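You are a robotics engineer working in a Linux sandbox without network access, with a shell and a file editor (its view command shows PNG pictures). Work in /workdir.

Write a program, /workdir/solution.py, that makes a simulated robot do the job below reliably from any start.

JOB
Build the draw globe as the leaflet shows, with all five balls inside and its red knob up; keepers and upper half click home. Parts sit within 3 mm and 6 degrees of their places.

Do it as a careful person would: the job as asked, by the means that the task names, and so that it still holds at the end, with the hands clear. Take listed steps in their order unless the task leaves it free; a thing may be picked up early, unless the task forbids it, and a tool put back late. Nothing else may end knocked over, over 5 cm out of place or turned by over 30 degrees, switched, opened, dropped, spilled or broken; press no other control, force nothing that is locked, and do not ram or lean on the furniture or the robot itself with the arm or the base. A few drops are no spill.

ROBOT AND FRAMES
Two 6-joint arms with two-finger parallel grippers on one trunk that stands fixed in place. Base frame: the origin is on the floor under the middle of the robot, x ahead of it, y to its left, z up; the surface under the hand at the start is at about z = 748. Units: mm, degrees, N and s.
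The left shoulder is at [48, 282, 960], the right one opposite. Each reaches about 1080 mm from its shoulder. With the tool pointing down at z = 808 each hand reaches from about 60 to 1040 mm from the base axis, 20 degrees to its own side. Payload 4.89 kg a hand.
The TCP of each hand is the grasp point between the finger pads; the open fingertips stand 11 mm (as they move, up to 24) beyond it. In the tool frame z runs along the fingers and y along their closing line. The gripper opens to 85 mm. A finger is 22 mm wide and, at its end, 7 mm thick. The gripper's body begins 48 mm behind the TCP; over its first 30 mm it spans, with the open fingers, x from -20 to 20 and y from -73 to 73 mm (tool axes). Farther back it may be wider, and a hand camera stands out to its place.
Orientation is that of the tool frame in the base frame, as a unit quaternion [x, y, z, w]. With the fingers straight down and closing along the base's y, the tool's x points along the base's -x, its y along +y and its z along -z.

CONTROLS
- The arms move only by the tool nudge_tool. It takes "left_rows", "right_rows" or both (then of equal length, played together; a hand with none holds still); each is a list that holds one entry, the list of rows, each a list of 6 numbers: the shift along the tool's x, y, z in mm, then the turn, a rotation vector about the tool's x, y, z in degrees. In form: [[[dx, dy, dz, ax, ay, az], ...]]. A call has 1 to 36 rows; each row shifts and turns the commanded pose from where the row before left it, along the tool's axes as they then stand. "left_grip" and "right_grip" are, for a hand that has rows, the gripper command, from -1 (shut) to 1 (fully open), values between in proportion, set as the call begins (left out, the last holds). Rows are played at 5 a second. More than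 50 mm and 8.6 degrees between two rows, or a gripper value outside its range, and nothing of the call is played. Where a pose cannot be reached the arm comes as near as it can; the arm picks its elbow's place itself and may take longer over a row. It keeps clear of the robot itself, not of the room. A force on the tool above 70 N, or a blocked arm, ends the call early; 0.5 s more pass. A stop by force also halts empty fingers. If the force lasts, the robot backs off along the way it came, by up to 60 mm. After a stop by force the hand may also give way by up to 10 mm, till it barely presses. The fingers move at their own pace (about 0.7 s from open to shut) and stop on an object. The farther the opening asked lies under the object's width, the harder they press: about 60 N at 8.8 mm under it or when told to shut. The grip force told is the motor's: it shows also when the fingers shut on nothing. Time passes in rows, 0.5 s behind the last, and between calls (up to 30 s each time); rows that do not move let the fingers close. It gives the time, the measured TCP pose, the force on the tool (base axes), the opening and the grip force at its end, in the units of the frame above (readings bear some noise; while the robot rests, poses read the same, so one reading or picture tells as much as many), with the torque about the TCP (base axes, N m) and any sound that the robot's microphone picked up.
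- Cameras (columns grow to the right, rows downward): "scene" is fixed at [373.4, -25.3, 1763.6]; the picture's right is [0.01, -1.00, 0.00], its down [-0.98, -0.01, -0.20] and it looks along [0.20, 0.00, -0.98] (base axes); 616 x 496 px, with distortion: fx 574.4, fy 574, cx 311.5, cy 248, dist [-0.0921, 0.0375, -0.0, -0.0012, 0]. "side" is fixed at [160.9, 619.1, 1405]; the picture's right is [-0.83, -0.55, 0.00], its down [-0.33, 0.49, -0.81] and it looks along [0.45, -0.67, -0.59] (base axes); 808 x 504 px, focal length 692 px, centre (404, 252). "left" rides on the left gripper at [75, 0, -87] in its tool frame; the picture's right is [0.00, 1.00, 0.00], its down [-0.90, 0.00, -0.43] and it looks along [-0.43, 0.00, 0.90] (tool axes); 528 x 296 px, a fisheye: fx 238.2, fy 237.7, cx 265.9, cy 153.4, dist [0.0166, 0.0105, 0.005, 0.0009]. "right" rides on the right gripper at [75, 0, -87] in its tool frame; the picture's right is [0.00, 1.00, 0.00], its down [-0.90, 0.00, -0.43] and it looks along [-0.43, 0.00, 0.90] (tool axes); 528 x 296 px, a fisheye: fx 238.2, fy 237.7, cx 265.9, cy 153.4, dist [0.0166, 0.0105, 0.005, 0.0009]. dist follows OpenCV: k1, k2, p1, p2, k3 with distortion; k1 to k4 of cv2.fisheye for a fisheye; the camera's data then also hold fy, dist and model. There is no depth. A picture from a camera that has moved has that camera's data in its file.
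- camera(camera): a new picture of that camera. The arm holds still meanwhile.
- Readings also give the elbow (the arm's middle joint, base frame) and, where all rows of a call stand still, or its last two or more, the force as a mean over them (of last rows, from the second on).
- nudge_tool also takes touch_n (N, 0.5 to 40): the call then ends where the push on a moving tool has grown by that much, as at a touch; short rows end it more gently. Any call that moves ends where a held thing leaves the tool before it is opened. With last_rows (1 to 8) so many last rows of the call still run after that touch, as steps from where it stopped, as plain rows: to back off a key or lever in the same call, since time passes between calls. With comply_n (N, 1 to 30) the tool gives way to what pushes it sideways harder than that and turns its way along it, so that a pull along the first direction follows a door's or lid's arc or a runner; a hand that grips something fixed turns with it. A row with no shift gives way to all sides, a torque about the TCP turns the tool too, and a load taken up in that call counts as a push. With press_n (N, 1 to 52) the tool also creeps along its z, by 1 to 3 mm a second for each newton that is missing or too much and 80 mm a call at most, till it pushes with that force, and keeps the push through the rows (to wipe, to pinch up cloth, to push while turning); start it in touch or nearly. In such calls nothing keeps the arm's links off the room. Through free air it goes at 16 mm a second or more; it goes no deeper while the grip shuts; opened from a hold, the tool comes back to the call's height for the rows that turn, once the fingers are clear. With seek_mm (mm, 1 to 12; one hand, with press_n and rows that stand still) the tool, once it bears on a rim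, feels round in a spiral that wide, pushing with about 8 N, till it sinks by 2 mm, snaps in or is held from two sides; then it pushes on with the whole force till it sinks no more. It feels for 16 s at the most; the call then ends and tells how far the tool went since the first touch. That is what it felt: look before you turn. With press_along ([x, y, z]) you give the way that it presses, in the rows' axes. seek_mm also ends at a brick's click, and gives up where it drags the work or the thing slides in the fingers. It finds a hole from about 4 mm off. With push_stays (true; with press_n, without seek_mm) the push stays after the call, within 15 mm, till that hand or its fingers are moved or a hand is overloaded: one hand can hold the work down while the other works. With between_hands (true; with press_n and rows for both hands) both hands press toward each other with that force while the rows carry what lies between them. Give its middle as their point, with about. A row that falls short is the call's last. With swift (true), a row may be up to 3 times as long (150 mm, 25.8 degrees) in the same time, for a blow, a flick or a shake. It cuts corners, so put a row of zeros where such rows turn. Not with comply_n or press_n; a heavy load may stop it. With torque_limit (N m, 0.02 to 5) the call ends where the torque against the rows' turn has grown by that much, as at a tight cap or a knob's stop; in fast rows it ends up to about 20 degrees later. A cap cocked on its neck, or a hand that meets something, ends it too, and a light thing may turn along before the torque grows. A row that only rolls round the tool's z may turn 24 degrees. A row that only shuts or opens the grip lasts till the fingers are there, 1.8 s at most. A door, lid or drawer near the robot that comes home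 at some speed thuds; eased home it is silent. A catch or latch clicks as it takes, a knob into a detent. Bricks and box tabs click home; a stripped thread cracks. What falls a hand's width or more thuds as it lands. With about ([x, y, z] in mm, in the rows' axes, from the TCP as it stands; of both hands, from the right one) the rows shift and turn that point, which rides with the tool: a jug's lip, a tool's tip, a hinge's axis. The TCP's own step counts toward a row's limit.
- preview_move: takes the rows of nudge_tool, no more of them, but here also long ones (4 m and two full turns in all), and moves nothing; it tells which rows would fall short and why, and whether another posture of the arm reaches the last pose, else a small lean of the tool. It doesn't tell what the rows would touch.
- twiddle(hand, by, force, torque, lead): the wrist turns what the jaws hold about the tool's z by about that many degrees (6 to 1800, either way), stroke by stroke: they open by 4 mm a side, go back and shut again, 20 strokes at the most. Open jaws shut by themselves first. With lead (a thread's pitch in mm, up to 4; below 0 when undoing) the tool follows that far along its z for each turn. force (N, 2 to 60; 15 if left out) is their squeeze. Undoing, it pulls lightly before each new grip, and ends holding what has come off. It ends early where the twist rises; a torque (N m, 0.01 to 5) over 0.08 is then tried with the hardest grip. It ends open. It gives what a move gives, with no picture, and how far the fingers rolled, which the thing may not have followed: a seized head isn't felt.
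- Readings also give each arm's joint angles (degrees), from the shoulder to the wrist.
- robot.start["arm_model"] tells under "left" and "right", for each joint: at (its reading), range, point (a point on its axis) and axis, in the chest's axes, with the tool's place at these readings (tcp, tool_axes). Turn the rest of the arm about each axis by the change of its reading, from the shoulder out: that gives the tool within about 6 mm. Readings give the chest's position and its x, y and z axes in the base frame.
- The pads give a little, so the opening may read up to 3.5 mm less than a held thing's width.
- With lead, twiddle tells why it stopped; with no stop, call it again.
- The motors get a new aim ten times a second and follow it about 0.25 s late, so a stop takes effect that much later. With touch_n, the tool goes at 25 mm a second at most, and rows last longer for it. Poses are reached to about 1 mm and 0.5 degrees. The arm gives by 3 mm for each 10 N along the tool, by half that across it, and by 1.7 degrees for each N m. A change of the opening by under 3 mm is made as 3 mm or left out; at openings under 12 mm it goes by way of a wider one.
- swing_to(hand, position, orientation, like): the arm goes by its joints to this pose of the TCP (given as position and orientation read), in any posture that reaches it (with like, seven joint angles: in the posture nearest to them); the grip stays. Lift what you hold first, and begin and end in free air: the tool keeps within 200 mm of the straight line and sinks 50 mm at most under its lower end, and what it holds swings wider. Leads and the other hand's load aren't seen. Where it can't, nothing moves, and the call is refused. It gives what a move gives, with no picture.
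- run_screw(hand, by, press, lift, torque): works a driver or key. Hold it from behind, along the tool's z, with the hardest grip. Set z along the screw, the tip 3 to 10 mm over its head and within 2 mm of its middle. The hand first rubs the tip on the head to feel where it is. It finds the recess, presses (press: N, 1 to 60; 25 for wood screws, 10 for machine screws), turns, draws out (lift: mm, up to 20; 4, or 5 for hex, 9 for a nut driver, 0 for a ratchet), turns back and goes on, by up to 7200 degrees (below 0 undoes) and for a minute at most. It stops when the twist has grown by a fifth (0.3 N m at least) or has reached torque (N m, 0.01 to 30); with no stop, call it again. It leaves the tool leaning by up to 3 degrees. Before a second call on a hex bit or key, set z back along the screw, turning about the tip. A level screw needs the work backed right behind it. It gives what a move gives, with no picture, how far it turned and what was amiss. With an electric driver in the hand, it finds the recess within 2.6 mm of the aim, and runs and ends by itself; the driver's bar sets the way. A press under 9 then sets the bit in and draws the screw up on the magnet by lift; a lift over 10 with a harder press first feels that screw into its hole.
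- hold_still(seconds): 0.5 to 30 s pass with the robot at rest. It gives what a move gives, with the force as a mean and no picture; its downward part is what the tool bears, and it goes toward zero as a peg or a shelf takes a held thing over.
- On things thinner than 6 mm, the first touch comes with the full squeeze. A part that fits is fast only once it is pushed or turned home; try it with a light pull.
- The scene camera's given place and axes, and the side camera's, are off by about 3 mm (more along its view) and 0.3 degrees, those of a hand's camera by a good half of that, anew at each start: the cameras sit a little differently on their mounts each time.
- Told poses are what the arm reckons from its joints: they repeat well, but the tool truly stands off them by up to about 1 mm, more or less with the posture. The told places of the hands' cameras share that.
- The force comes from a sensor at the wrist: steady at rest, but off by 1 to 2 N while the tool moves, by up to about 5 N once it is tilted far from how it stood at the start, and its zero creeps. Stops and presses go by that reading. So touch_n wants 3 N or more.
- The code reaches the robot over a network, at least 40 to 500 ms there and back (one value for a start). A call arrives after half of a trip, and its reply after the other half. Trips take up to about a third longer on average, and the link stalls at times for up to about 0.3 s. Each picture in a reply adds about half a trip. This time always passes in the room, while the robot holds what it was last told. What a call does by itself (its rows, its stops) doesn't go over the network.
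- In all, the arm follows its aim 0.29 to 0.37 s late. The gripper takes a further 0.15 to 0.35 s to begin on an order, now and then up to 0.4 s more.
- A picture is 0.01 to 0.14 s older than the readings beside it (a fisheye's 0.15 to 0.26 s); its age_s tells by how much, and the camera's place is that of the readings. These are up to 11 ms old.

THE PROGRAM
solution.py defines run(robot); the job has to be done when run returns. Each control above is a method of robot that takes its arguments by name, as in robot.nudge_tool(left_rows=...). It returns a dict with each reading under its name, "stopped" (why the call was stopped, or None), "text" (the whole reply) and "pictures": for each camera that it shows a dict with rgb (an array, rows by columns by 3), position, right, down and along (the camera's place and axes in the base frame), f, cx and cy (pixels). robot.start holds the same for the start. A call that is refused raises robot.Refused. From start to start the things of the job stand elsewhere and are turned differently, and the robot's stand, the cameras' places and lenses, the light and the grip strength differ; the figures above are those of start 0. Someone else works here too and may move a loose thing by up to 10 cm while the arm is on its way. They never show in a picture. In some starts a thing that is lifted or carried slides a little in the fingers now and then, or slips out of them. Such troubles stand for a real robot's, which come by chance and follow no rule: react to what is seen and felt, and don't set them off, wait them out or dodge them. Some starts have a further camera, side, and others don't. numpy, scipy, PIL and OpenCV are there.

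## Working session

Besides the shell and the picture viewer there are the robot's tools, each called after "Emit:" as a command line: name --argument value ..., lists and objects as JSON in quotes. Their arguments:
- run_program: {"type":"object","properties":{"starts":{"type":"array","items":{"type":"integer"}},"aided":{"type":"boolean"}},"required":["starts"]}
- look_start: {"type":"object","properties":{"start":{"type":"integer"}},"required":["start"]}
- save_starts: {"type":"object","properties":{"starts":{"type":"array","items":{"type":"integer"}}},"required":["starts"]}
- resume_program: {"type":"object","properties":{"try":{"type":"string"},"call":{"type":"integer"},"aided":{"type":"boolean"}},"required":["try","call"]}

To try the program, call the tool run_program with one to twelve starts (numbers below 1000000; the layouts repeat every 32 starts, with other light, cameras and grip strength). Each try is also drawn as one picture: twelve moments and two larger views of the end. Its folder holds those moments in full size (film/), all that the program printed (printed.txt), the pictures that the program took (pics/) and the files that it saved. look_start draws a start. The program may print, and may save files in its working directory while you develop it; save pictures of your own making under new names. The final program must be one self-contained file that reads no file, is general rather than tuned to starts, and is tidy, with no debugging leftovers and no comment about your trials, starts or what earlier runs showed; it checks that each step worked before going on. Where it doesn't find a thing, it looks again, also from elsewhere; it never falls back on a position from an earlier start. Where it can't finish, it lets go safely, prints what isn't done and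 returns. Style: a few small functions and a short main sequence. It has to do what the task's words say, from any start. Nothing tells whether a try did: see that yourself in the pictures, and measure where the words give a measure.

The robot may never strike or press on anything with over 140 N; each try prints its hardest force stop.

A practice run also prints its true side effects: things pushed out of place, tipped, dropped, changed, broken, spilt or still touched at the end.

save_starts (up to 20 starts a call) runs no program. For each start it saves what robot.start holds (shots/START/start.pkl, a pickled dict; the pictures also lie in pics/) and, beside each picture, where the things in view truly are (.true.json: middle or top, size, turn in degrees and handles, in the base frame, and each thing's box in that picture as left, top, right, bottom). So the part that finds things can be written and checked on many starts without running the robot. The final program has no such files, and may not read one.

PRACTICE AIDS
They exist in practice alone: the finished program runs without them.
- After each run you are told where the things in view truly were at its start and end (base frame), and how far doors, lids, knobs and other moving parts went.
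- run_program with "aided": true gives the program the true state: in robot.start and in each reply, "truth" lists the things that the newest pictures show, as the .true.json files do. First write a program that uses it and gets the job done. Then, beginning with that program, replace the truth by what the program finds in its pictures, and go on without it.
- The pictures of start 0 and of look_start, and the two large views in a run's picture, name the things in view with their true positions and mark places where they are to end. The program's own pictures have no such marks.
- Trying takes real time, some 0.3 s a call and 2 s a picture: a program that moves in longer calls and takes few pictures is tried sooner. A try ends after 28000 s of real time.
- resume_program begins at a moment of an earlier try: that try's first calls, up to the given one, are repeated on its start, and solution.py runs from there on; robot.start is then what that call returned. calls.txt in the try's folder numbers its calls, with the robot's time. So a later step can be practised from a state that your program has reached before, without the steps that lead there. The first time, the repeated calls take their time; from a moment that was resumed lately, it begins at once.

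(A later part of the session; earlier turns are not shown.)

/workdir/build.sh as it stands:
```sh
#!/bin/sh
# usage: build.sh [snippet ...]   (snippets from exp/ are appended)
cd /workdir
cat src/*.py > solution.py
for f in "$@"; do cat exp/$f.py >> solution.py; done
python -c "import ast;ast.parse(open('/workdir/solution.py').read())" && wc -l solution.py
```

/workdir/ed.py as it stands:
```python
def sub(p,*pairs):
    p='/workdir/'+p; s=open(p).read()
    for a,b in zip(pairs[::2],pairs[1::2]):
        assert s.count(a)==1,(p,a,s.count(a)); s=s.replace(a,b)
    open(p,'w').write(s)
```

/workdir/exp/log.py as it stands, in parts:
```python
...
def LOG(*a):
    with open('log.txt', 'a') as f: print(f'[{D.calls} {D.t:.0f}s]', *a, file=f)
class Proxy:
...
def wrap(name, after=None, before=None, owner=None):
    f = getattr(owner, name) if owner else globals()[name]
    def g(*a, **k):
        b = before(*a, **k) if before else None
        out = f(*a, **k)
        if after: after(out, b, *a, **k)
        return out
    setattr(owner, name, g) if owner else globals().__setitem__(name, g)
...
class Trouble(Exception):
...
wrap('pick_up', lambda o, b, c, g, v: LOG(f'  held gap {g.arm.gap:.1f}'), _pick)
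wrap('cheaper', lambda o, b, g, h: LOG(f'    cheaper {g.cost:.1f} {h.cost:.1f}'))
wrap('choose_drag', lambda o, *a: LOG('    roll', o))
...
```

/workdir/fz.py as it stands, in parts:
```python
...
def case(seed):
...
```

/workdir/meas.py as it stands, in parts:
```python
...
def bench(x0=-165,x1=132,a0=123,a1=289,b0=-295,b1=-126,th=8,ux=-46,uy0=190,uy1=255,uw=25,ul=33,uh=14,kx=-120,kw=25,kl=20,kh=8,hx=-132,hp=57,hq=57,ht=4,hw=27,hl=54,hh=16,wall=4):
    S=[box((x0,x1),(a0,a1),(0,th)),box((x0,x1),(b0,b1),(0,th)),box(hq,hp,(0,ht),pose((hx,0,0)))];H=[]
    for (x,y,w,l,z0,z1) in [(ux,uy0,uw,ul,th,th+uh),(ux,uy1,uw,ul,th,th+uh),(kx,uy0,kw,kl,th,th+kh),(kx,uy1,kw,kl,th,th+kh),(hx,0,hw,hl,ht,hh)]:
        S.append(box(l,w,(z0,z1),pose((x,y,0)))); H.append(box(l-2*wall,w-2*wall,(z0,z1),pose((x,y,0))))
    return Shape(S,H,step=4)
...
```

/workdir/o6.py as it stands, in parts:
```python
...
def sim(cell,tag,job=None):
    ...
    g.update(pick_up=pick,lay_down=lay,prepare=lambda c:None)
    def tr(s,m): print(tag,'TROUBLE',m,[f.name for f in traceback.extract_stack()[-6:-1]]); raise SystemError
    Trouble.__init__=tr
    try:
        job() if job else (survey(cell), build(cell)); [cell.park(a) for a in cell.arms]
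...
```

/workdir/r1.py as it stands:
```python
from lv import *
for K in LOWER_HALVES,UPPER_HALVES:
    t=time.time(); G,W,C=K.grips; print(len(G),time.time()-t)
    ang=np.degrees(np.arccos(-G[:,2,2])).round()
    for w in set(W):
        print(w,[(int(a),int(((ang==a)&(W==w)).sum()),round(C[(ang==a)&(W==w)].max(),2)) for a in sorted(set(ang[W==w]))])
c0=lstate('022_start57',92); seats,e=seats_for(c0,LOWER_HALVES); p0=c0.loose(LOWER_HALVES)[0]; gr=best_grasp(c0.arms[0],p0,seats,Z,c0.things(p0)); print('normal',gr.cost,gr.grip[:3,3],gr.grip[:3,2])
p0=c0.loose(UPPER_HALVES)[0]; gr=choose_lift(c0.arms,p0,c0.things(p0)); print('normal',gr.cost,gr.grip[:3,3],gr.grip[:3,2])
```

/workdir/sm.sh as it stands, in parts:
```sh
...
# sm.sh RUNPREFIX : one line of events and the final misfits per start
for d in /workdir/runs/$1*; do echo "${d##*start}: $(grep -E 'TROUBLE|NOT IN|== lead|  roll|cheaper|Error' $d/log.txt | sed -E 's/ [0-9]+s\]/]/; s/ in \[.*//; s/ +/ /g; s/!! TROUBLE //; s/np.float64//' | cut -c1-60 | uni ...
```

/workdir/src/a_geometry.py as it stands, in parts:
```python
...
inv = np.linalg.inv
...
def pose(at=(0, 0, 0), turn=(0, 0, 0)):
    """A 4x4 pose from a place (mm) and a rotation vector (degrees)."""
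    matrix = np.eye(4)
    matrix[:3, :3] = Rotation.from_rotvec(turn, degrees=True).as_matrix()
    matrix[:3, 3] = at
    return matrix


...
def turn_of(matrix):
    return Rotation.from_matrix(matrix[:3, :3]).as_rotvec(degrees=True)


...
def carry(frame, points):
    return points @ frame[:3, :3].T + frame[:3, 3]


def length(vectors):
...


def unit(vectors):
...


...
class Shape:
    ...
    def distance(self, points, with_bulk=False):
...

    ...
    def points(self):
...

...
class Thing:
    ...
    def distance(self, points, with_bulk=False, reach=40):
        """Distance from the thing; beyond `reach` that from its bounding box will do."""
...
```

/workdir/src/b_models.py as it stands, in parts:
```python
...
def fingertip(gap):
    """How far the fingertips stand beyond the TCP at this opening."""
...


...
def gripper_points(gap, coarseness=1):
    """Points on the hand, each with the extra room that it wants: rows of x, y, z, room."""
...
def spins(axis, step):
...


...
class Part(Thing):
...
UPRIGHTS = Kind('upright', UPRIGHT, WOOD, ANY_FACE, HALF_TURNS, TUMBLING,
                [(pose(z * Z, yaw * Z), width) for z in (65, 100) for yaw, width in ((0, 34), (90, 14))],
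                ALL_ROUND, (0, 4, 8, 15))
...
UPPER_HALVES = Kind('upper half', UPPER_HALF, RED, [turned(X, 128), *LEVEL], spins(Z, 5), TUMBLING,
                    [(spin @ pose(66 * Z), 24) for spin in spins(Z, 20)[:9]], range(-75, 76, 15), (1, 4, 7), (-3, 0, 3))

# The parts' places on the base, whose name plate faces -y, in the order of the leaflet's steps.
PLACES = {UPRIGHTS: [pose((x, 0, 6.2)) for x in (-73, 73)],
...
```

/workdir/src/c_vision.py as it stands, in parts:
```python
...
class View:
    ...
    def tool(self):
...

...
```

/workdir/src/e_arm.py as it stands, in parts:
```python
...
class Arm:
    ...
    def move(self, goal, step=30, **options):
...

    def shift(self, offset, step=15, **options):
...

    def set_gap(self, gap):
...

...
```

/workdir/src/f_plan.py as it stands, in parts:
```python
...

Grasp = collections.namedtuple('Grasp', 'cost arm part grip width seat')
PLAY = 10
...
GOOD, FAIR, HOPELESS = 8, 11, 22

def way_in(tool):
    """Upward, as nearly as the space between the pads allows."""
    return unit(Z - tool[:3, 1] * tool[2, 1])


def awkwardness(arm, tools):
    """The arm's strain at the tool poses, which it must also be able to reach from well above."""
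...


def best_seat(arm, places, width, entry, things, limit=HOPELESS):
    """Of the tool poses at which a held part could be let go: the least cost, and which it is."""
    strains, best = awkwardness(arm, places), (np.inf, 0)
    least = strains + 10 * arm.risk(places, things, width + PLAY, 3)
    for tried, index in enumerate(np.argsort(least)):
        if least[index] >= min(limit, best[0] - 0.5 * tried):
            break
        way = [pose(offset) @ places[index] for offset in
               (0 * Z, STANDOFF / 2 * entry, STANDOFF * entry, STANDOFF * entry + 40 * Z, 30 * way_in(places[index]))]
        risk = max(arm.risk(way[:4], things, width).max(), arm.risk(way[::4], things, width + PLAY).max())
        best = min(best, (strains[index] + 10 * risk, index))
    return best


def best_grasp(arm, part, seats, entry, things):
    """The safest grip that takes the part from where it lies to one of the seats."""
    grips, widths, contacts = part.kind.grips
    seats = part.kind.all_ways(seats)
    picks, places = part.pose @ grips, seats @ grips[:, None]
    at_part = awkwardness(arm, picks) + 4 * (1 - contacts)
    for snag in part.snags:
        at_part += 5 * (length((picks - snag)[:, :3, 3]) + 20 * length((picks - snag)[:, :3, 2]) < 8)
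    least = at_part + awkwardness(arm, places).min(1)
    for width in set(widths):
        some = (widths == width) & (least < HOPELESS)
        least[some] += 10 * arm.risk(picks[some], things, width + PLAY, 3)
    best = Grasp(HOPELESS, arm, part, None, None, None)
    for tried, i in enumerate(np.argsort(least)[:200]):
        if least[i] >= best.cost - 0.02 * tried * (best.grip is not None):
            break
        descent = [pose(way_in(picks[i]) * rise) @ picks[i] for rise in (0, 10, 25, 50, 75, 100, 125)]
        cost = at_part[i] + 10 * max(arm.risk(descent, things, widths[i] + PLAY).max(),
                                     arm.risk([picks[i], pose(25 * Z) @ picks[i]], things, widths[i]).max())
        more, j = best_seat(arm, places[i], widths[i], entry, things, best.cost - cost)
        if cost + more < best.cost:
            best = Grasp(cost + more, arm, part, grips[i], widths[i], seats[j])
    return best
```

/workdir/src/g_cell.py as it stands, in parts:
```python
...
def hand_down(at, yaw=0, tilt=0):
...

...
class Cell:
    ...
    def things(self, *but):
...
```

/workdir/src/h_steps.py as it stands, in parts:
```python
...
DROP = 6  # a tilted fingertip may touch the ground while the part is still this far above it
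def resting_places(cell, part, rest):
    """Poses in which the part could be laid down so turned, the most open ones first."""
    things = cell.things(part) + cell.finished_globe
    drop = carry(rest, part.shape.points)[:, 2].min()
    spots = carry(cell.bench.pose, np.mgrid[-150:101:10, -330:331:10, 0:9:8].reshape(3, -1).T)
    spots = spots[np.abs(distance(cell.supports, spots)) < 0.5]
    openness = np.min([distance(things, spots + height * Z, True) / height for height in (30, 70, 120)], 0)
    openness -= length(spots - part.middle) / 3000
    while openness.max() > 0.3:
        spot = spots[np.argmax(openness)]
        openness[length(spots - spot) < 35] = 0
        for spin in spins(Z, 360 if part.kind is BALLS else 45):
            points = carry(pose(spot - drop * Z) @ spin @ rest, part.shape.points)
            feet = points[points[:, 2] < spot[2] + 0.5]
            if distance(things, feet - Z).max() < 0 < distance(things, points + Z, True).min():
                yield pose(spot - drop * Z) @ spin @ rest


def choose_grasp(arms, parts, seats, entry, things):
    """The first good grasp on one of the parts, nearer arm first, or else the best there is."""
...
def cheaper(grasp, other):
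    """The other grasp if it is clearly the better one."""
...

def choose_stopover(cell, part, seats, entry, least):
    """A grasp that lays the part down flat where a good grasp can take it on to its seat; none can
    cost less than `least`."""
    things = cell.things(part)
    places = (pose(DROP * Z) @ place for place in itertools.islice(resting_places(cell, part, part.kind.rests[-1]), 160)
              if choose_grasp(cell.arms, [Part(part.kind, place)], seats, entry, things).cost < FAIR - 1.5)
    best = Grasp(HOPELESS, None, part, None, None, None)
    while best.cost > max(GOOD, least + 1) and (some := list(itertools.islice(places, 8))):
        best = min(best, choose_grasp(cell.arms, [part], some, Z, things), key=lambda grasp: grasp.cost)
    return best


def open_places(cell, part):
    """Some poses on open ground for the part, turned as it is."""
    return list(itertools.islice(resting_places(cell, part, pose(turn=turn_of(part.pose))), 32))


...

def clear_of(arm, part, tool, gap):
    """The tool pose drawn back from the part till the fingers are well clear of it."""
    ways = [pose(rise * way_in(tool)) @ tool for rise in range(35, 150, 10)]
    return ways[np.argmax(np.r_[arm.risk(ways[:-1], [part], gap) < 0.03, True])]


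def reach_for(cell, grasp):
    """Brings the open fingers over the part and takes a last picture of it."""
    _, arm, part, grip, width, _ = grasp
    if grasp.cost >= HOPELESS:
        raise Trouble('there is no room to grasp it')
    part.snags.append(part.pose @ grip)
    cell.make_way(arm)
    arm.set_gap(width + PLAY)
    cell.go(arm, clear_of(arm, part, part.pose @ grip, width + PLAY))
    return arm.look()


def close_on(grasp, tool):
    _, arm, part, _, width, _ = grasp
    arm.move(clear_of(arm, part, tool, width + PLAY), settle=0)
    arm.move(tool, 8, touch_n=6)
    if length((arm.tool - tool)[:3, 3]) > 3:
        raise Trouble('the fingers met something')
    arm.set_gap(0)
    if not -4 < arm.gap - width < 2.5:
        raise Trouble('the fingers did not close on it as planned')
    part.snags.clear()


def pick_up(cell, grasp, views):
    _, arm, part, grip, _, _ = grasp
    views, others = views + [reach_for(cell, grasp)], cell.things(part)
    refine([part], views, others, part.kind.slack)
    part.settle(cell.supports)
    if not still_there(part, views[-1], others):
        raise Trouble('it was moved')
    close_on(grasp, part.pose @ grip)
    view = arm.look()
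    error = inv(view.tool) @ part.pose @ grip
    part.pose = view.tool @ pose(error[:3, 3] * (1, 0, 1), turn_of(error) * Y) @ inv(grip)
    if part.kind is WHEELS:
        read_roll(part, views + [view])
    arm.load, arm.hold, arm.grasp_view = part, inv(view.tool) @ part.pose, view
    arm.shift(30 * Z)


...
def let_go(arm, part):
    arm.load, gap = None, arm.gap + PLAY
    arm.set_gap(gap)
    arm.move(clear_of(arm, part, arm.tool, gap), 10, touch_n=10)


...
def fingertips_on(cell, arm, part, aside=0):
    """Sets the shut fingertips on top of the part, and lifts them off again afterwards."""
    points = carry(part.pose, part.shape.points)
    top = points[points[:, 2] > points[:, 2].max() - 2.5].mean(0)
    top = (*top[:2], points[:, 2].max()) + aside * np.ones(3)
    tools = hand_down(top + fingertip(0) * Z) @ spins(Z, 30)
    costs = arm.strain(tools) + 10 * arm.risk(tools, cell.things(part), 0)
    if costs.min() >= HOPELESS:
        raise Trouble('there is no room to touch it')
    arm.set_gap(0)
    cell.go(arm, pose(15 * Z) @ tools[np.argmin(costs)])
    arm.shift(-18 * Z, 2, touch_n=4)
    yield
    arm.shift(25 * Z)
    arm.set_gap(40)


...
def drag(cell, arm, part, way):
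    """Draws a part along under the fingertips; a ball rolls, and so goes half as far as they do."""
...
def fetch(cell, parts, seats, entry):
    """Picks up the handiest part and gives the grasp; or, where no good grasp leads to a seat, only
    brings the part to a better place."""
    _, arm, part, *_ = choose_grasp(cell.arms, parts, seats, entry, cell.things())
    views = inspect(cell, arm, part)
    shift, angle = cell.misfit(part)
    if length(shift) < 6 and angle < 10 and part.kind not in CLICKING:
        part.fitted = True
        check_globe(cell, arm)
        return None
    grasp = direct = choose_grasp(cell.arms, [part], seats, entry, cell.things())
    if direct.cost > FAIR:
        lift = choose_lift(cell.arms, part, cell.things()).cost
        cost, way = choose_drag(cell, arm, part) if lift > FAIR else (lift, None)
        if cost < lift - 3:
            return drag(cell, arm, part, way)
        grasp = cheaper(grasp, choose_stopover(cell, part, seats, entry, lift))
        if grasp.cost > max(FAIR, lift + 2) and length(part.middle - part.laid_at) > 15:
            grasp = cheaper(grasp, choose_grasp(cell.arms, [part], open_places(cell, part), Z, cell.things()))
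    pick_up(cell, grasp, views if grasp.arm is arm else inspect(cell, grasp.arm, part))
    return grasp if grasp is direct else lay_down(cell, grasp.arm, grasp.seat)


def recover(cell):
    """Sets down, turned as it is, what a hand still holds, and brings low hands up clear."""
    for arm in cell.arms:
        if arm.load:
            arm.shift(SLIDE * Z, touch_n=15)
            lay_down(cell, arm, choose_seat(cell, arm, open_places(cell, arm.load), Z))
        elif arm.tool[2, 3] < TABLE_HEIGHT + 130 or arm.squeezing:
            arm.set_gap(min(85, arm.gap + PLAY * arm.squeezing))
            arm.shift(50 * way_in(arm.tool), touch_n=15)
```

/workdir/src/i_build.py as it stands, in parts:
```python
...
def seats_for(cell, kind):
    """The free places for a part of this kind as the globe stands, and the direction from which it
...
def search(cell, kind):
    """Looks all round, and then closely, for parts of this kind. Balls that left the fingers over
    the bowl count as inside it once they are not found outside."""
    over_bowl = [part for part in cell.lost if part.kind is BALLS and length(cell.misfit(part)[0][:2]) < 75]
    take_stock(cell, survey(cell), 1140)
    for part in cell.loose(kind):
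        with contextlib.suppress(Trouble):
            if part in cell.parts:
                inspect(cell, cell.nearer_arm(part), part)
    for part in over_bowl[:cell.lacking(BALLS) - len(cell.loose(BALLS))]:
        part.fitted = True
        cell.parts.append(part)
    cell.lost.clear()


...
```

View /workdir/v/a.png

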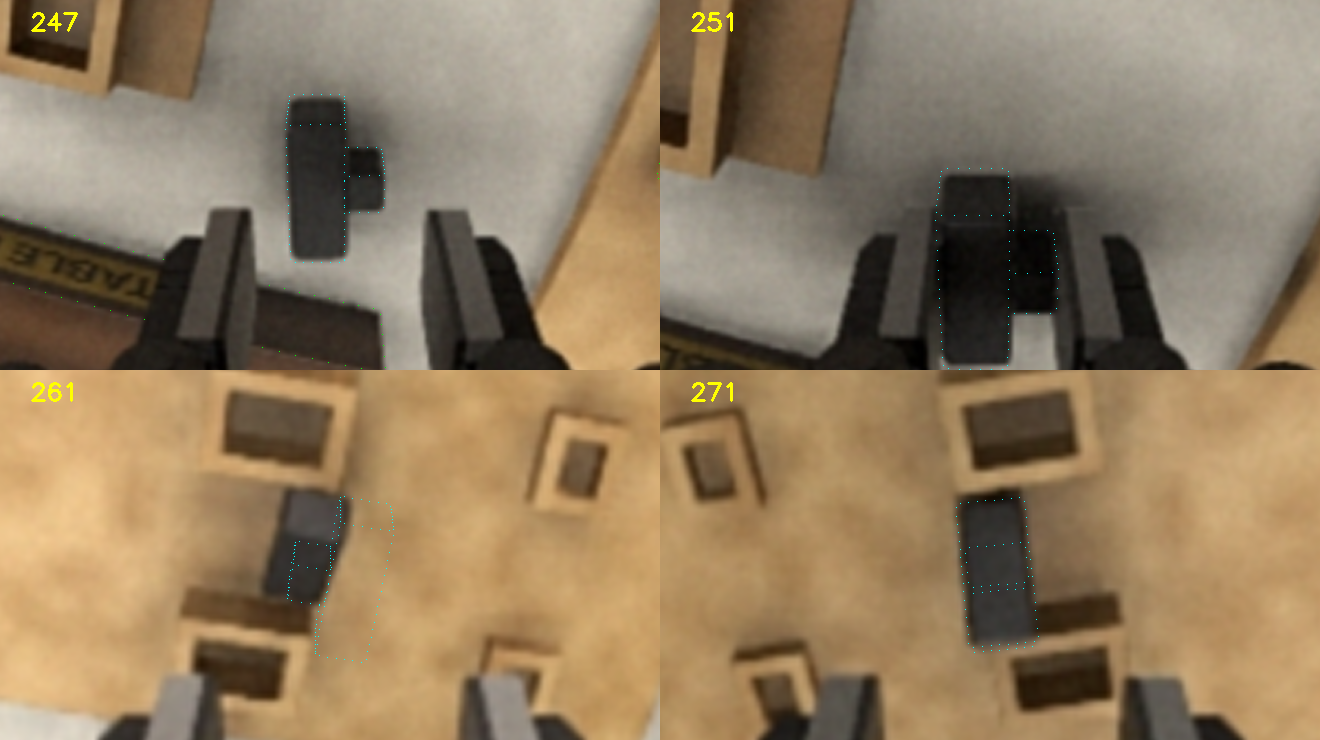

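```bash
cd /workdir && python - <<'E'
from ed import sub
sub('src/f_plan.py', "'cost arm part grip width seat')", "'cost arm part grip width way seat', defaults=[None] * 4)",
'''def way_in(tool):
    """Upward, as nearly as the space between the pads allows."""
    return unit(Z - tool[:3, 1] * tool[2, 1])
''','''def upward(tool):
    """A short step up, as nearly upright as the space between the pads allows."""
    return 35 * unit(Z - tool[:3, 1] * tool[2, 1])


def way_out(arm, part, tool, gap, things):
    """The risk and the step of the safer way between a grip on the part and free air: upward, or,
    from under an overhang, back along the fingers."""
    def risk(way):
        gone = np.array([0, 10, 25, 50, 75, 100, 130, 160])
        tools = [pose(min(100, mm) * unit(way) + max(0, mm - 100) * Z) @ tool for mm in gone]
        hand = np.array([carry(on_way, gripper_points(gap)[::3, :3]) for on_way in tools[1:5]])
        return arm.risk(tools, things, gap) + 3 * (part.distance(hand, True).min() < 0.5)

    up, back = risk(upward(tool)), -100 * tool[:3, 2]
    best = up.max(), upward(tool)
    if up.max() > arm.risk([tool], things, gap)[0] + 0.3:
        room = distance(things, carry(part.pose, part.shape.points) + np.linspace(0, back, 8)[:, None], True).min(1)
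        if room.min() >= min(0, room[0]):
            best = min(best, (risk(back).max() + 0.3, back), key=lambda choice: choice[0])
    return best
''', "30 * way_in(places[index]))]", "upward(places[index]))]",
"best = Grasp(HOPELESS, arm, part, None, None, None)", "best = Grasp(HOPELESS, arm, part)",
'''        descent = [pose(way_in(picks[i]) * rise) @ picks[i] for rise in (0, 10, 25, 50, 75, 100, 125)]
        cost = at_part[i] + 10 * max(arm.risk(descent, things, widths[i] + PLAY).max(),
                                     arm.risk([picks[i], pose(25 * Z) @ picks[i]], things, widths[i]).max())
''','''        risk, way = way_out(arm, part, picks[i], widths[i] + PLAY, things)
        cost = at_part[i] + 10 * max(risk, arm.risk([picks[i], pose(way) @ picks[i]], things, widths[i]).max())
''', "grips[i], widths[i], seats[j])", "grips[i], widths[i], way, seats[j])")
sub('src/h_steps.py', "best = Grasp(HOPELESS, None, part, None, None, None)", "best = Grasp(HOPELESS, None, part)",
"if distance(things, feet - Z).max() < 0 < distance(things, points + Z, True).min():", "if distance(things, feet - Z).max() < 0 and distance(things, points + 8 * Z, True).min() > 7:",
'''def clear_of(arm, part, tool, gap):
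    """The tool pose drawn back from the part till the fingers are well clear of it."""
    ways = [pose(rise * way_in(tool)) @ tool for rise in range(35, 150, 10)]
    return ways[np.argmax(np.r_[arm.risk(ways[:-1], [part], gap) < 0.03, True])]
''','''def clear_of(arm, part, tool, gap, way):
    """The tool pose drawn back by the step `way`, and on till the fingers are well clear of the part."""
    tools = [pose(way + more * unit(way)) @ tool for more in range(0, 120, 10)]
    return tools[np.argmax(np.r_[arm.risk(tools[:-1], [part], gap) < 0.03, True])]
''', "    _, arm, part, grip, width, _ = grasp\n    if grasp.cost", "    _, arm, part, grip, width, way, _ = grasp\n    if grasp.cost",
"part.pose @ grip, width + PLAY))", "part.pose @ grip, width + PLAY, way))",
'''    _, arm, part, _, width, _ = grasp
    arm.move(clear_of(arm, part, tool, width + PLAY), settle=0)
    arm.move(tool, 8, touch_n=6)
    if length((arm.tool - tool)[:3, 3]) > 3:
        raise Trouble('the fingers met something')
    arm.set_gap(0)
    if not -4 < arm.gap - width < 2.5:
        raise Trouble('the fingers did not close on it as planned')
''','''    _, arm, part, _, width, way, _ = grasp
    clear = clear_of(arm, part, tool, width + PLAY, way)
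    arm.move(clear, settle=0)
    arm.move(tool, 8, touch_n=6)
    if arrived := length((arm.tool - tool)[:3, 3]) < 3:
        arm.set_gap(0)
    if not -4 < arm.gap - width < 2.5:
        arm.set_gap(width + PLAY)
        arm.move(clear, touch_n=15)
        raise Trouble('the fingers did not close on it as planned' if arrived else 'the fingers met something')
''', "    _, arm, part, grip, _, _ = grasp\n", "    _, arm, part, grip, *_ = grasp\n", "    arm.shift(30 * Z)\n", "    arm.shift(grasp.way)\n",
"arm.move(clear_of(arm, part, arm.tool, gap), 10, touch_n=10)", "arm.move(clear_of(arm, part, arm.tool, gap, upward(arm.tool)), 10, touch_n=10)",
"arm.shift(50 * way_in(arm.tool), touch_n=15)", "arm.shift(1.5 * upward(arm.tool), touch_n=15)",
'''            return drag(cell, arm, part, way)
''','''            with contextlib.suppress(Trouble):
                return drag(cell, arm, part, way)
''', '''        if grasp.cost > max(FAIR, lift + 2) and length(part.middle - part.laid_at) > 15:
''','''        just_laid = length(part.middle - part.laid_at) < 15
        if grasp.cost > (HOPELESS - 2 if just_laid else max(FAIR, lift + 2)):
''', '''    top = points[points[:, 2] > points[:, 2].max() - 2.5].mean(0)
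    top = (*top[:2], points[:, 2].max()) + aside * np.ones(3)
    tools = hand_down(top + fingertip(0) * Z) @ spins(Z, 30)
''','''    height = points[:, 2].max()
    top = np.append(points[points[:, 2] > height - 2.5, :2].mean(0), height)
    tools = hand_down(top + aside + fingertip(0) * Z) @ spins(Z, 30)
''')
E
grep -n way_in src/*.py exp/log.py o6.py; ./build.sh; (grep TROUBLE /tmp/fz.txt | cut -d' ' -f1; echo 10 31 51 2 30 75 152| tr ' ' '\n') | OMP_NUM_THREADS=1 timeout 570 xargs -P2 -n4 python fz.py > /tmp/fz2.txt 2>&1;  grep -c done /tmp/fz2.txt; grep -E 'TROUBLE|Error|unreach' /tmp/fz2.txt | cut -c1-130
```

```text
1729 solution.py
32
1 020_start47:40 hand wheel move [ 42. -53.  46.] up[-0.  0.  1.] TROUBLE there is no room to touch it ['fit_one', 'fetch', 'drag'
17 021_start55:40 ball drop [ 10. -24.  32.] up[0. 0. 1.] TROUBLE there is no room to grasp it ['fit_one', 'fetch', 'pick', 'pick_
19 022_start82:40 keeper drop [-14. -35.  34.] up[ 0.  0. -1.] TROUBLE there is no room to touch it ['fit_one', 'fetch', 'drag', '
22 020_start56:40 keeper drop [-26.  65.  34.] up[ 0.  0. -1.] TROUBLE there is no room to touch it ['fit_one', 'fetch', 'drag', '
13 022_start60:65 ball drop [ 2. -2. 32.] up[0. 0. 1.] TROUBLE there is no room to grasp it ['fit_one', 'fetch', 'pick', 'pick_up'
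34 022_start66:40 upright drop [  7. 194.  15.] up[-1.  0.  0.] TROUBLE there is no room to grasp it ['fit_one', 'fetch', 'pick', 
6 019_start14:40 hand wheel drop [-46.   7.  46.] up[0.  0.9 0.5] TROUBLE there is no room to touch it ['fit_one', 'fetch', 'drag'
42 022_start66:40 ball drop [ 18. -42.  32.] up[0. 0. 1.] TROUBLE there is no room to grasp it ['fit_one', 'fetch', 'pick', 'pick_
7 022_start62:40 ball drop [-17.   5.  32.] up[0. 0. 1.] TROUBLE there is no room to touch it ['fit_one', 'fetch', 'drag', '__ente
46 021_start48:40 upper half drop [  36. -238.   53.] up[ 0.   0.8 -0.6] TROUBLE there is no room to grasp it ['fit_one', 'fetch',
92 019_start14:40 ball drop [ 15. -42.  32.] up[0. 0. 1.] TROUBLE there is no room to grasp it ['fit_one', 'fetch', 'pick', 'pick_
101 019_start9:40 upper half drop [  64. -195.   53.] up[ 0.   0.8 -0.6] TROUBLE there is no room to grasp it ['fit_one', 'fetch',
103 018_start17:40 keeper drop [30. 19. 34.] up[0. 0. 1.] TROUBLE there is no room to touch it ['fit_one', 'fetch', 'drag', '__ent
104 021_start54:40 ball drop [ 33. -59.  32.] up[0. 0. 1.] TROUBLE there is no room to touch it ['fit_one', 'fetch', 'drag', '__en
106 018_start17:40 upper half drop [  1. -88.  45.] up[ 0.   0.8 -0.6] TROUBLE there is no room to grasp it ['fit_one', 'fetch', '
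117 021_start36:40 ball drop [ 39. -70.   8.] up[0. 0. 1.] TROUBLE there is no room to touch it ['fit_one', 'fetch', 'drag', '__en
125 019_start14:40 ball drop [42. 16. 32.] up[0. 0. 1.] TROUBLE there is no room to touch it ['fit_one', 'fetch', 'drag', '__enter
127 021_start48:40 upright drop [52. 53. 41.] up[0. 1. 0.] TROUBLE loops
135 020_start47:40 hand wheel drop [-1. 25. 32.] up[-1.  0.  0.] TROUBLE there is no room to touch it ['fit_one', 'fetch', 'drag',
128 021_start54:40 ball drop [-5. -7. 32.] up[0. 0. 1.] TROUBLE there is no room to grasp it ['fit_one', 'fetch', 'pick', 'pick_up
129 018_start17:40 keeper move [-6. 27. 40.] up[ 0.9 -0.4 -0.2] TROUBLE there is no room to touch it ['fit_one', 'fetch', 'drag', 
137 020_start47:40 ball drop [-11. -25.  32.] up[0. 0. 1.] TROUBLE there is no room to touch it ['fit_one', 'fetch', 'drag', '__en
31 018_start17:40 upper half drop [  76. -208.   53.] up[ 0.   0.8 -0.6] TROUBLE there is no room to grasp it ['fit_one', 'fetch',
51 020_start44:40 upper half drop [  70. -226.   53.] up[ 0.   0.8 -0.6] TROUBLE there is no room to grasp it ['fit_one', 'fetch',
```

```bash
cd /workdir && python - <<'E'
from ed import sub
sub('o6.py', "def tr(s,m): print(", "def tr(s,m):\n        if 'touch it' in m: return\n        print(")
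E
cat > r6.py <<'E'
from fz import *
tl=lambda T:np.degrees(np.arccos(-T[2,2]))
for seed in map(int,sys.argv[1:]):
    c,p,tag=case(seed); print(tag); th=c.things(p)
    G,W,C=p.kind.grips; picks=p.pose@G; R=[]
    for a in c.arms:
        s=awkwardness(a,picks)
        for i in np.flatnonzero(np.isfinite(s)):
            r=a.risk([picks[i]],th,W[i]+PLAY)[0]
            if r<3: R.append((s[i]+10*r,s[i],r,*way_out(a,p,picks[i],W[i]+PLAY,th),tl(picks[i]),C[i],a.risk([picks[i]],th,W[i])[0],[type(t).__name__+str(j) for j,t in enumerate(th) if a.risk([picks[i]],[t],W[i]+PLAY)[0]>.1]))
    for r in sorted(R,key=lambda r:r[0])[:5]: print('   ',*[np.round(x,2) for x in r[:-1]],r[-1])
E
python r6.py 31 51 34; V=1 python fz.py 127
```

```text
31 018_start17:40 upper half drop [  76. -208.   53.] up[ 0.   0.8 -0.6]
51 020_start44:40 upper half drop [  70. -226.   53.] up[ 0.   0.8 -0.6]
34 022_start66:40 upright drop [  7. 194.  15.] up[-1.  0.  0.]
    25.25 0.06 2.52 2.52 [ 0.  0. 35.] 15.0 0.25 3.3 ['Part9']
    25.93 0.74 2.52 2.52 [-0. -0. 35.] 15.0 0.25 3.3 ['Part9']
    27.58 0.0 2.76 2.76 [ 0.  0. 35.] 0.0 0.24 3.15 ['Part1', 'Part9']
    28.18 0.6 2.76 2.76 [ 0.  0. 35.] 0.0 0.24 3.15 ['Part1', 'Part9']
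   pick upright right 3.0 14 [110.4  59.6  41. ] [0. 1. 0.]
127 021_start48:40 upright drop [52. 53. 41.] up[0. 1. 0.]   stopover upright
   pick upright right 0.8 14 [100. 330.  17.] [-0.  1.  0.]
127 021_start48:40 upright drop [52. 53. 41.] up[0. 1. 0.]   stopover upright
   pick upright right 0.8 14 [100. 330.  17.] [0. 1. 0.]
127 021_start48:40 upright drop [52. 53. 41.] up[0. 1. 0.]   stopover upright
   pick upright right 0.8 14 [100. 330.  17.] [-0.  1.  0.]
127 021_start48:40 upright drop [52. 53. 41.] up[0. 1. 0.]   stopover upright
   pick upright right 0.8 14 [100. 330.  17.] [-0.  1. -0.]
127 021_start48:40 upright drop [52. 53. 41.] up[0. 1. 0.]   stopover upright
127 021_start48:40 upright drop [52. 53. 41.] up[0. 1. 0.] TROUBLE loops
127 021_start48:40 upright drop [52. 53. 41.] up[0. 1. 0.] done 665 25 20s
```

```bash
cd /workdir && python - <<'E'
from ed import sub
sub('src/h_steps.py', '''    """A grasp that lays the part down flat where a good grasp can take it on to its seat; none can
    cost less than `least`."""
    things = cell.things(part)
    places = (pose(DROP * Z) @ place for place in itertools.islice(resting_places(cell, part, part.kind.rests[-1]), 160)
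              if choose_grasp(cell.arms, [Part(part.kind, place)], seats, entry, things).cost < FAIR - 1.5)
    best = Grasp(HOPELESS, None, part)
    while best.cost > max(GOOD, least + 1) and (some := list(itertools.islice(places, 8))):
        best = min(best, choose_grasp(cell.arms, [part], some, Z, things), key=lambda grasp: grasp.cost)
    return best
''','''    """A grasp that lays the part down, flat or turned as it is, where a good grasp can take it on to
    its seat; none can cost less than `least`."""
    things, best = cell.things(part), Grasp(HOPELESS, None, part)
    for rest in part.kind.rests[-1], pose(turn=turn_of(part.pose)):
        places = (pose(DROP * Z) @ place for place in itertools.islice(resting_places(cell, part, rest), 160)
                  if choose_grasp(cell.arms, [Part(part.kind, place)], seats, entry, things).cost < FAIR - 1.5)
        while best.cost > max(GOOD, least + 1) and (some := list(itertools.islice(places, 8))):
            best = min(best, choose_grasp(cell.arms, [part], some, Z, things), key=lambda grasp: grasp.cost)
    return best
''', '''        grasp = cheaper(grasp, choose_stopover(cell, part, seats, entry, lift))
''','''        if lift < direct.cost - 2:
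            grasp = cheaper(grasp, choose_stopover(cell, part, seats, entry, lift))
''')
sub('src/b_models.py', "for z in (65, 100) for yaw", "for z in (30, 65, 100) for yaw",
'''[(spin @ pose(66 * Z), 24) for spin in spins(Z, 20)[:9]], range(-75, 76, 15), (1, 4, 7), (-3, 0, 3))''',
'''[(spin @ pose(66 * Z), 24) for spin in spins(Z, 20)[:9]]
                    + [(spin @ pose((0, 48.5, 9.5), 180 * Y), 11) for spin in spins(Z, 20)],
                    range(-75, 76, 15), (1, 4, 7), (-3, 0, 3))''')
E
./build.sh; python r1.py 2>&1 | sed 's/np.float64//g' | tail -5 | cut -c1-300;  echo 1 19 22 34 6 46 101 104 106 117 127 31 51 10 129 97| tr ' ' '\n' | OMP_NUM_THREADS=1 timeout 550 xargs -P2 -n2 python fz.py > /tmp/fz2.txt 2>&1;  grep -E 'done|TROUBLE|Error|unreach' /tmp/fz2.txt | cut -c1-130
```

```text
1732 solution.py
Traceback (most recent call last):
  File "/workdir/r1.py", line 6, in <module>
    print(w,[(int(a),int(((ang==a)&(W==w)).sum()),round(C[(ang==a)&(W==w)].max(),2)) for a in sorted(set(ang[W==w]))])
              ~~~^^^
ValueError: cannot convert float NaN to integer
22 020_start56:40 keeper drop [-26.  65.  34.] up[ 0.  0. -1.] done 403 13 20s
34 022_start66:40 upright drop [  7. 194.  15.] up[-1.  0.  0.] TROUBLE there is no room to grasp it ['fit_one', 'fetch', 'pick', 
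34 022_start66:40 upright drop [  7. 194.  15.] up[-1.  0.  0.] done 76 3 1s
1 020_start47:40 hand wheel move [ 42. -53.  46.] up[-0.  0.  1.] TROUBLE there is no room to grasp it ['fit_one', 'fetch', 'pick'
1 020_start47:40 hand wheel move [ 42. -53.  46.] up[-0.  0.  1.] done 87 3 21s
19 022_start82:40 keeper drop [-14. -35.  34.] up[ 0.  0. -1.] TROUBLE there is no room to grasp it ['fit_one', 'fetch', 'pick', '
19 022_start82:40 keeper drop [-14. -35.  34.] up[ 0.  0. -1.] done 71 3 6s
6 019_start14:40 hand wheel drop [-46.   7.  46.] up[0.  0.9 0.5] TROUBLE there is no room to grasp it ['fit_one', 'fetch', 'pick'
6 019_start14:40 hand wheel drop [-46.   7.  46.] up[0.  0.9 0.5] done 82 3 18s
101 019_start9:40 upper half drop [  64. -195.   53.] up[ 0.   0.8 -0.6] done 426 13 37s
104 021_start54:40 ball drop [ 33. -59.  32.] up[0. 0. 1.] TROUBLE there is no room to grasp it ['fit_one', 'fetch', 'pick', 'pick
104 021_start54:40 ball drop [ 33. -59.  32.] up[0. 0. 1.] done 82 3 25s
106 018_start17:40 upper half drop [  1. -88.  45.] up[ 0.   0.8 -0.6] done 380 13 39s
117 021_start36:40 ball drop [ 39. -70.   8.] up[0. 0. 1.] done 159 6 17s
46 021_start48:40 upper half drop [  36. -238.   53.] up[ 0.   0.8 -0.6] TROUBLE loops
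46 021_start48:40 upper half drop [  36. -238.   53.] up[ 0.   0.8 -0.6] done 766 25 165s
127 021_start48:40 upright drop [52. 53. 41.] up[0. 1. 0.] TROUBLE loops
127 021_start48:40 upright drop [52. 53. 41.] up[0. 1. 0.] done 665 25 71s
31 018_start17:40 upper half drop [  76. -208.   53.] up[ 0.   0.8 -0.6] done 574 18 76s
51 020_start44:40 upper half drop [  70. -226.   53.] up[ 0.   0.8 -0.6] TROUBLE loops
51 020_start44:40 upper half drop [  70. -226.   53.] up[ 0.   0.8 -0.6] done 685 25 186s
10 020_start56:40 upper half drop [  31. -140.   53.] up[ 0.   0.8 -0.6] done 595 16 44s
129 018_start17:40 keeper move [-6. 27. 40.] up[ 0.9 -0.4 -0.2] TROUBLE there is no room to grasp it ['fit_one', 'fetch', 'pick', 
129 018_start17:40 keeper move [-6. 27. 40.] up[ 0.9 -0.4 -0.2] done 77 3 250s
97 021_start36:40 ball drop [ 52. -45.  31.] up[0. 0. 1.] done 190 6 4s
```

```bash
cd /workdir && cat > r7.py <<'E'
from fz import *
tl=lambda T:np.degrees(np.arccos(-T[2,2].clip(-1,1)))
for seed in map(int,sys.argv[1:]):
    c,p,tag=case(seed); print(tag); th=c.things(p); seats,e=seats_for(c,p.kind); B=inv(c.bench.pose)
    for q in list(itertools.islice(resting_places(c,p,pose(turn=turn_of(p.pose))),160))[::5]:
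        a=choose_grasp(c.arms,[Part(p.kind,q)],seats,e,th)
        print((B@q)[:2,3].round().astype(int),round(np.degrees(np.arctan2(*q[1::-1,2]))),'%.1f'%a.cost,'' if a.grip is None else '%d/%d'%(tl(q@a.grip),tl(a.seat@a.grip)),end=' | ')
    print()
E
python r7.py 127 46 51
```

```text
127 021_start48:40 upright drop [52. 53. 41.] up[0. 1. 0.]
[-90 140] -174 22.0  | [-100  310] -39 22.0  | [  0 320] 6 22.0  | [-50 100] 6 22.0  | [100 330] -129 22.0  | [ 100 -130] 6 22.0  | [-20  70] 6 22.0  | 
46 021_start48:40 upper half drop [  36. -238.   53.] up[ 0.   0.8 -0.6]
[ -50 -330] 9 22.0  | [  40 -240] -171 22.0  | [  40 -240] 54 15.1 53/74 | [  10 -220] -81 22.0  | [  10 -220] 144 22.0  | [  10 -260] 9 22.0  | [  60 -210] -36 22.0  | [ -20 -240] -171 22.0  | [ -20 -240] 99 22.0  | [ -20 -200] 9 22.0  | [  30 -190] -81 22.0  | [  30 -190] 144 22.0  | [  70 -260] 9 22.0  | [-140  130] -171 22.0  | [  80 -180] -171 22.0  | [  80 -180] 54 15.1 53/74 | [ 30 270] 54 20.1 53/75 | [  40 -280] -126 22.0  | [-90 -90] -171 22.0  | [ -20 -280] -171 22.0  | [-90 -50] 99 22.0  | [-120  -70] 9 22.0  | [   0 -170] -126 22.0  | [   0 -170] 144 22.0  | [-110   60] 9 22.0  | [  90 -230] 9 22.0  | [-150   60] -126 22.0  | [-90  90] -171 22.0  | [-130   90] -171 22.0  | [ 100 -280] -126 22.0  | [ -70 -290] -126 22.0  | [100 330] -171 22.0  | 
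51 020_start44:40 upper half drop [  70. -226.   53.] up[ 0.   0.8 -0.6]
[ -90 -330] 160 18.3 68/60 | [  60 -230] 160 15.4 53/74 | [-130 -330] -155 11.9 68/60 | [  60 -190] 160 15.5 53/74 | [  30 -210] 25 22.0  | [  30 -210] -110 14.8 53/74 | [  40 -260] 115 22.0  | [  10 -240] 70 22.0  | [  10 -240] -65 22.0  | [   0 -190] 160 22.0  | [ -20 -220] 25 22.0  | [ -20 -260] -20 22.0  | [  80 -270] -20 22.0  | [  80 -270] -155 14.9 53/74 | [ 20 190] -65 22.0  | [ 40 260] -110 22.0  | [  30 -170] -20 22.0  | [  30 -170] -65 22.0  | [-130  -90] -20 22.0  | [-130  -90] -155 11.8 68/60 | [-80 130] 160 11.8 68/59 | [  80 -160] -110 17.8 53/74 | [-130   70] -155 11.8 68/60 | [  90 -210] -110 22.0  | [ -20 -160] -20 22.0  | [-150  320] -155 11.8 68/60 | [  50 -140] -20 22.0  | 
```

```bash
cd /workdir && python - <<'E'
import re
s=open('src/h_steps.py').read()
a=s.index('def choose_stopover'); b=s.index('def open_places')
s=s[:a]+'''def choose_stopover(cell, direct, seats, entry):
    """A grasp that lays the part down for a second one to take it on to its seat, if both are then
    clearly better than the direct grasp."""
    part, best, things = direct.part, direct, cell.things(direct.part)
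    for rest in *part.kind.rests[::-1], pose(turn=turn_of(part.pose)):
        least = choose_grasp(cell.arms, [part], pose(part.middle + 200 * Z) @ spins(Z, 45) @ rest, Z, things).cost
        for place in itertools.islice(resting_places(cell, part, rest), 160):
            if best.cost <= max(FAIR, least + 2):
                break
            second = choose_grasp(cell.arms, [Part(part.kind, place)], seats, entry, things)
            if cheaper(best, second) is second:
                first = choose_grasp(cell.arms, [part], [pose(DROP * Z) @ place], Z, things)
                best = cheaper(best, first._replace(cost=max(first.cost, second.cost)))
    return best


'''+s[b:]
open('src/h_steps.py','w').write(s)
from ed import sub
sub('src/h_steps.py','''        if lift < direct.cost - 2:
            grasp = cheaper(grasp, choose_stopover(cell, part, seats, entry, lift))
''','''        grasp = choose_stopover(cell, direct, seats, entry)
''')
sub('exp/log.py', "wrap('cheaper', lambda o, b, g, h: LOG(f'    cheaper {g.cost:.1f} {h.cost:.1f}'))", "wrap('choose_stopover', lambda o, b, c, g, *a: LOG(f'    cheaper {g.cost:.1f} {o.cost:.1f}'))")
E
./build.sh; (echo 46 127 51 31 22 10| tr ' ' '\n' | OMP_NUM_THREADS=1 timeout 550 xargs -P1 -n2 python fz.py > /tmp/fz2.txt 2>&1 &  OMP_NUM_THREADS=1 V=1 timeout 550 python o6.py 021_start45:40 021_start36:40 020_start40:40 020_start56:40 023_start57:259| grep -vE "pick (ball|up|low)"; wait);  grep -E 'done|TROUBLE|Error|unreach' /tmp/fz2.txt | cut -c1-130
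```

```text
1735 solution.py
   pick keeper left 6.7 16.0 [-27.27 226.27  16.2 ] [-0.12 -0.   -0.99]
021_start45:40   stopover keeper
   pick keeper left 9.5 34.0 [  0.   190.    24.64] [ 0.  0. -1.]
021_start45:40   stopover keeper
   pick keeper right 5.9 34.0 [-150. -190.   16.] [ 1. -0.  0.]
   pick keeper left 7.5 34.0 [-75.18 -25.22   8.  ] [-1. -0. -0.]
021_start45:40   stopover keeper
   pick keeper left 7.5 34.0 [ -80. -330.    8.] [-1.  0.  0.]
   pick hand wheel left 2.0 43 [-121.84  -63.59   21.59] [-0.    0.87  0.5 ]
021_start45:40 done 3092 133 171s
   pick keeper right 6.1 34.0 [-84.01 233.23  16.  ] [-1.  0. -0.]
   pick keeper left 5.4 16.0 [-19.08 127.42  15.53] [-0.09  0.41 -0.91]
021_start36:40   stopover keeper
   pick keeper left 5.2 16.0 [-20.   160.    38.32] [0. 1. 0.]
   pick hand wheel left 0.3 43 [-170.73   56.29   21.5 ] [-0.    0.99 -0.1 ]
021_start36:40 done 2805 123 23s
   pick keeper right 5.8 34.0 [-185.38  -69.01    8.  ] [-1. -0.  0.]
   pick keeper right 9.5 34.0 [-133.51 -103.14    6.  ] [ 0. -0. -1.]
020_start40:40   stopover keeper
   pick keeper left 5.8 34.0 [-150.  180.   16.] [ 1. -0.  0.]
   pick hand wheel right 2.9 43 [113.83 -78.05  21.6 ] [-0.    0.86  0.52]
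020_start40:40 done 2694 123 67s
   pick keeper left 5.8 34.0 [-166.98   91.54    8.  ] [-1. -0. -0.]
   pick keeper left 8.5 34.0 [-75.86 104.9    6.93] [ 0.    0.06 -1.  ]
020_start56:40   stopover keeper
   pick keeper right 5.9 34.0 [-150.  230.   16.] [-1.  0.  0.]
   pick hand wheel left 1.9 43 [-98.83 -84.35  21.6 ] [-0.    0.87  0.5 ]
020_start56:40 done 2762 126 86s
   pick keeper left 6.3 34.0 [-69.32 220.34  31.95] [-1.  0.  0.]
   pick hand wheel right 0.3 43 [-119.34  -76.62   21.6 ] [0. 1. 0.]
023_start57:259 done 1742 86 25s
46 021_start48:40 upper half drop [  36. -238.   53.] up[ 0.   0.8 -0.6] TROUBLE the left arm has no clear way ['job', 'fit_one', 
46 021_start48:40 upper half drop [  36. -238.   53.] up[ 0.   0.8 -0.6] done 475 15 99s
127 021_start48:40 upright drop [52. 53. 41.] up[0. 1. 0.] done 448 13 19s
51 020_start44:40 upper half drop [  70. -226.   53.] up[ 0.   0.8 -0.6] done 469 13 24s
31 018_start17:40 upper half drop [  76. -208.   53.] up[ 0.   0.8 -0.6] done 523 18 83s
22 020_start56:40 keeper drop [-26.  65.  34.] up[ 0.  0. -1.] done 530 18 22s
10 020_start56:40 upper half drop [  31. -140.   53.] up[ 0.   0.8 -0.6] done 595 16 44s
```

```bash
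cd /workdir && sed -i 's/np.arccos(-G\[:,2,2\])/np.arccos(-G[:,2,2].clip(-1,1))/' r1.py && python r1.py 2>&1 | sed 's/np.float64//g' | tail -5 | cut -c1-300; ./build.sh log
```

```text
1746 1.494663953781128
24 [(0, 162, (0.81)), (15, 324, (0.73)), (30, 324, (0.77)), (45, 324, (0.78)), (60, 288, (0.81)), (75, 216, (0.83))]
11 [(165, 54, (0.92)), (180, 54, (1.0))]
normal 2.0796146033570187e-05 [-32.78  39.07  20.48] [ 0.  0. -1.]
normal 0.7697485561649724 [-0.   -0.   83.13] [ 0.  0. -1.]
1818 solution.py
```

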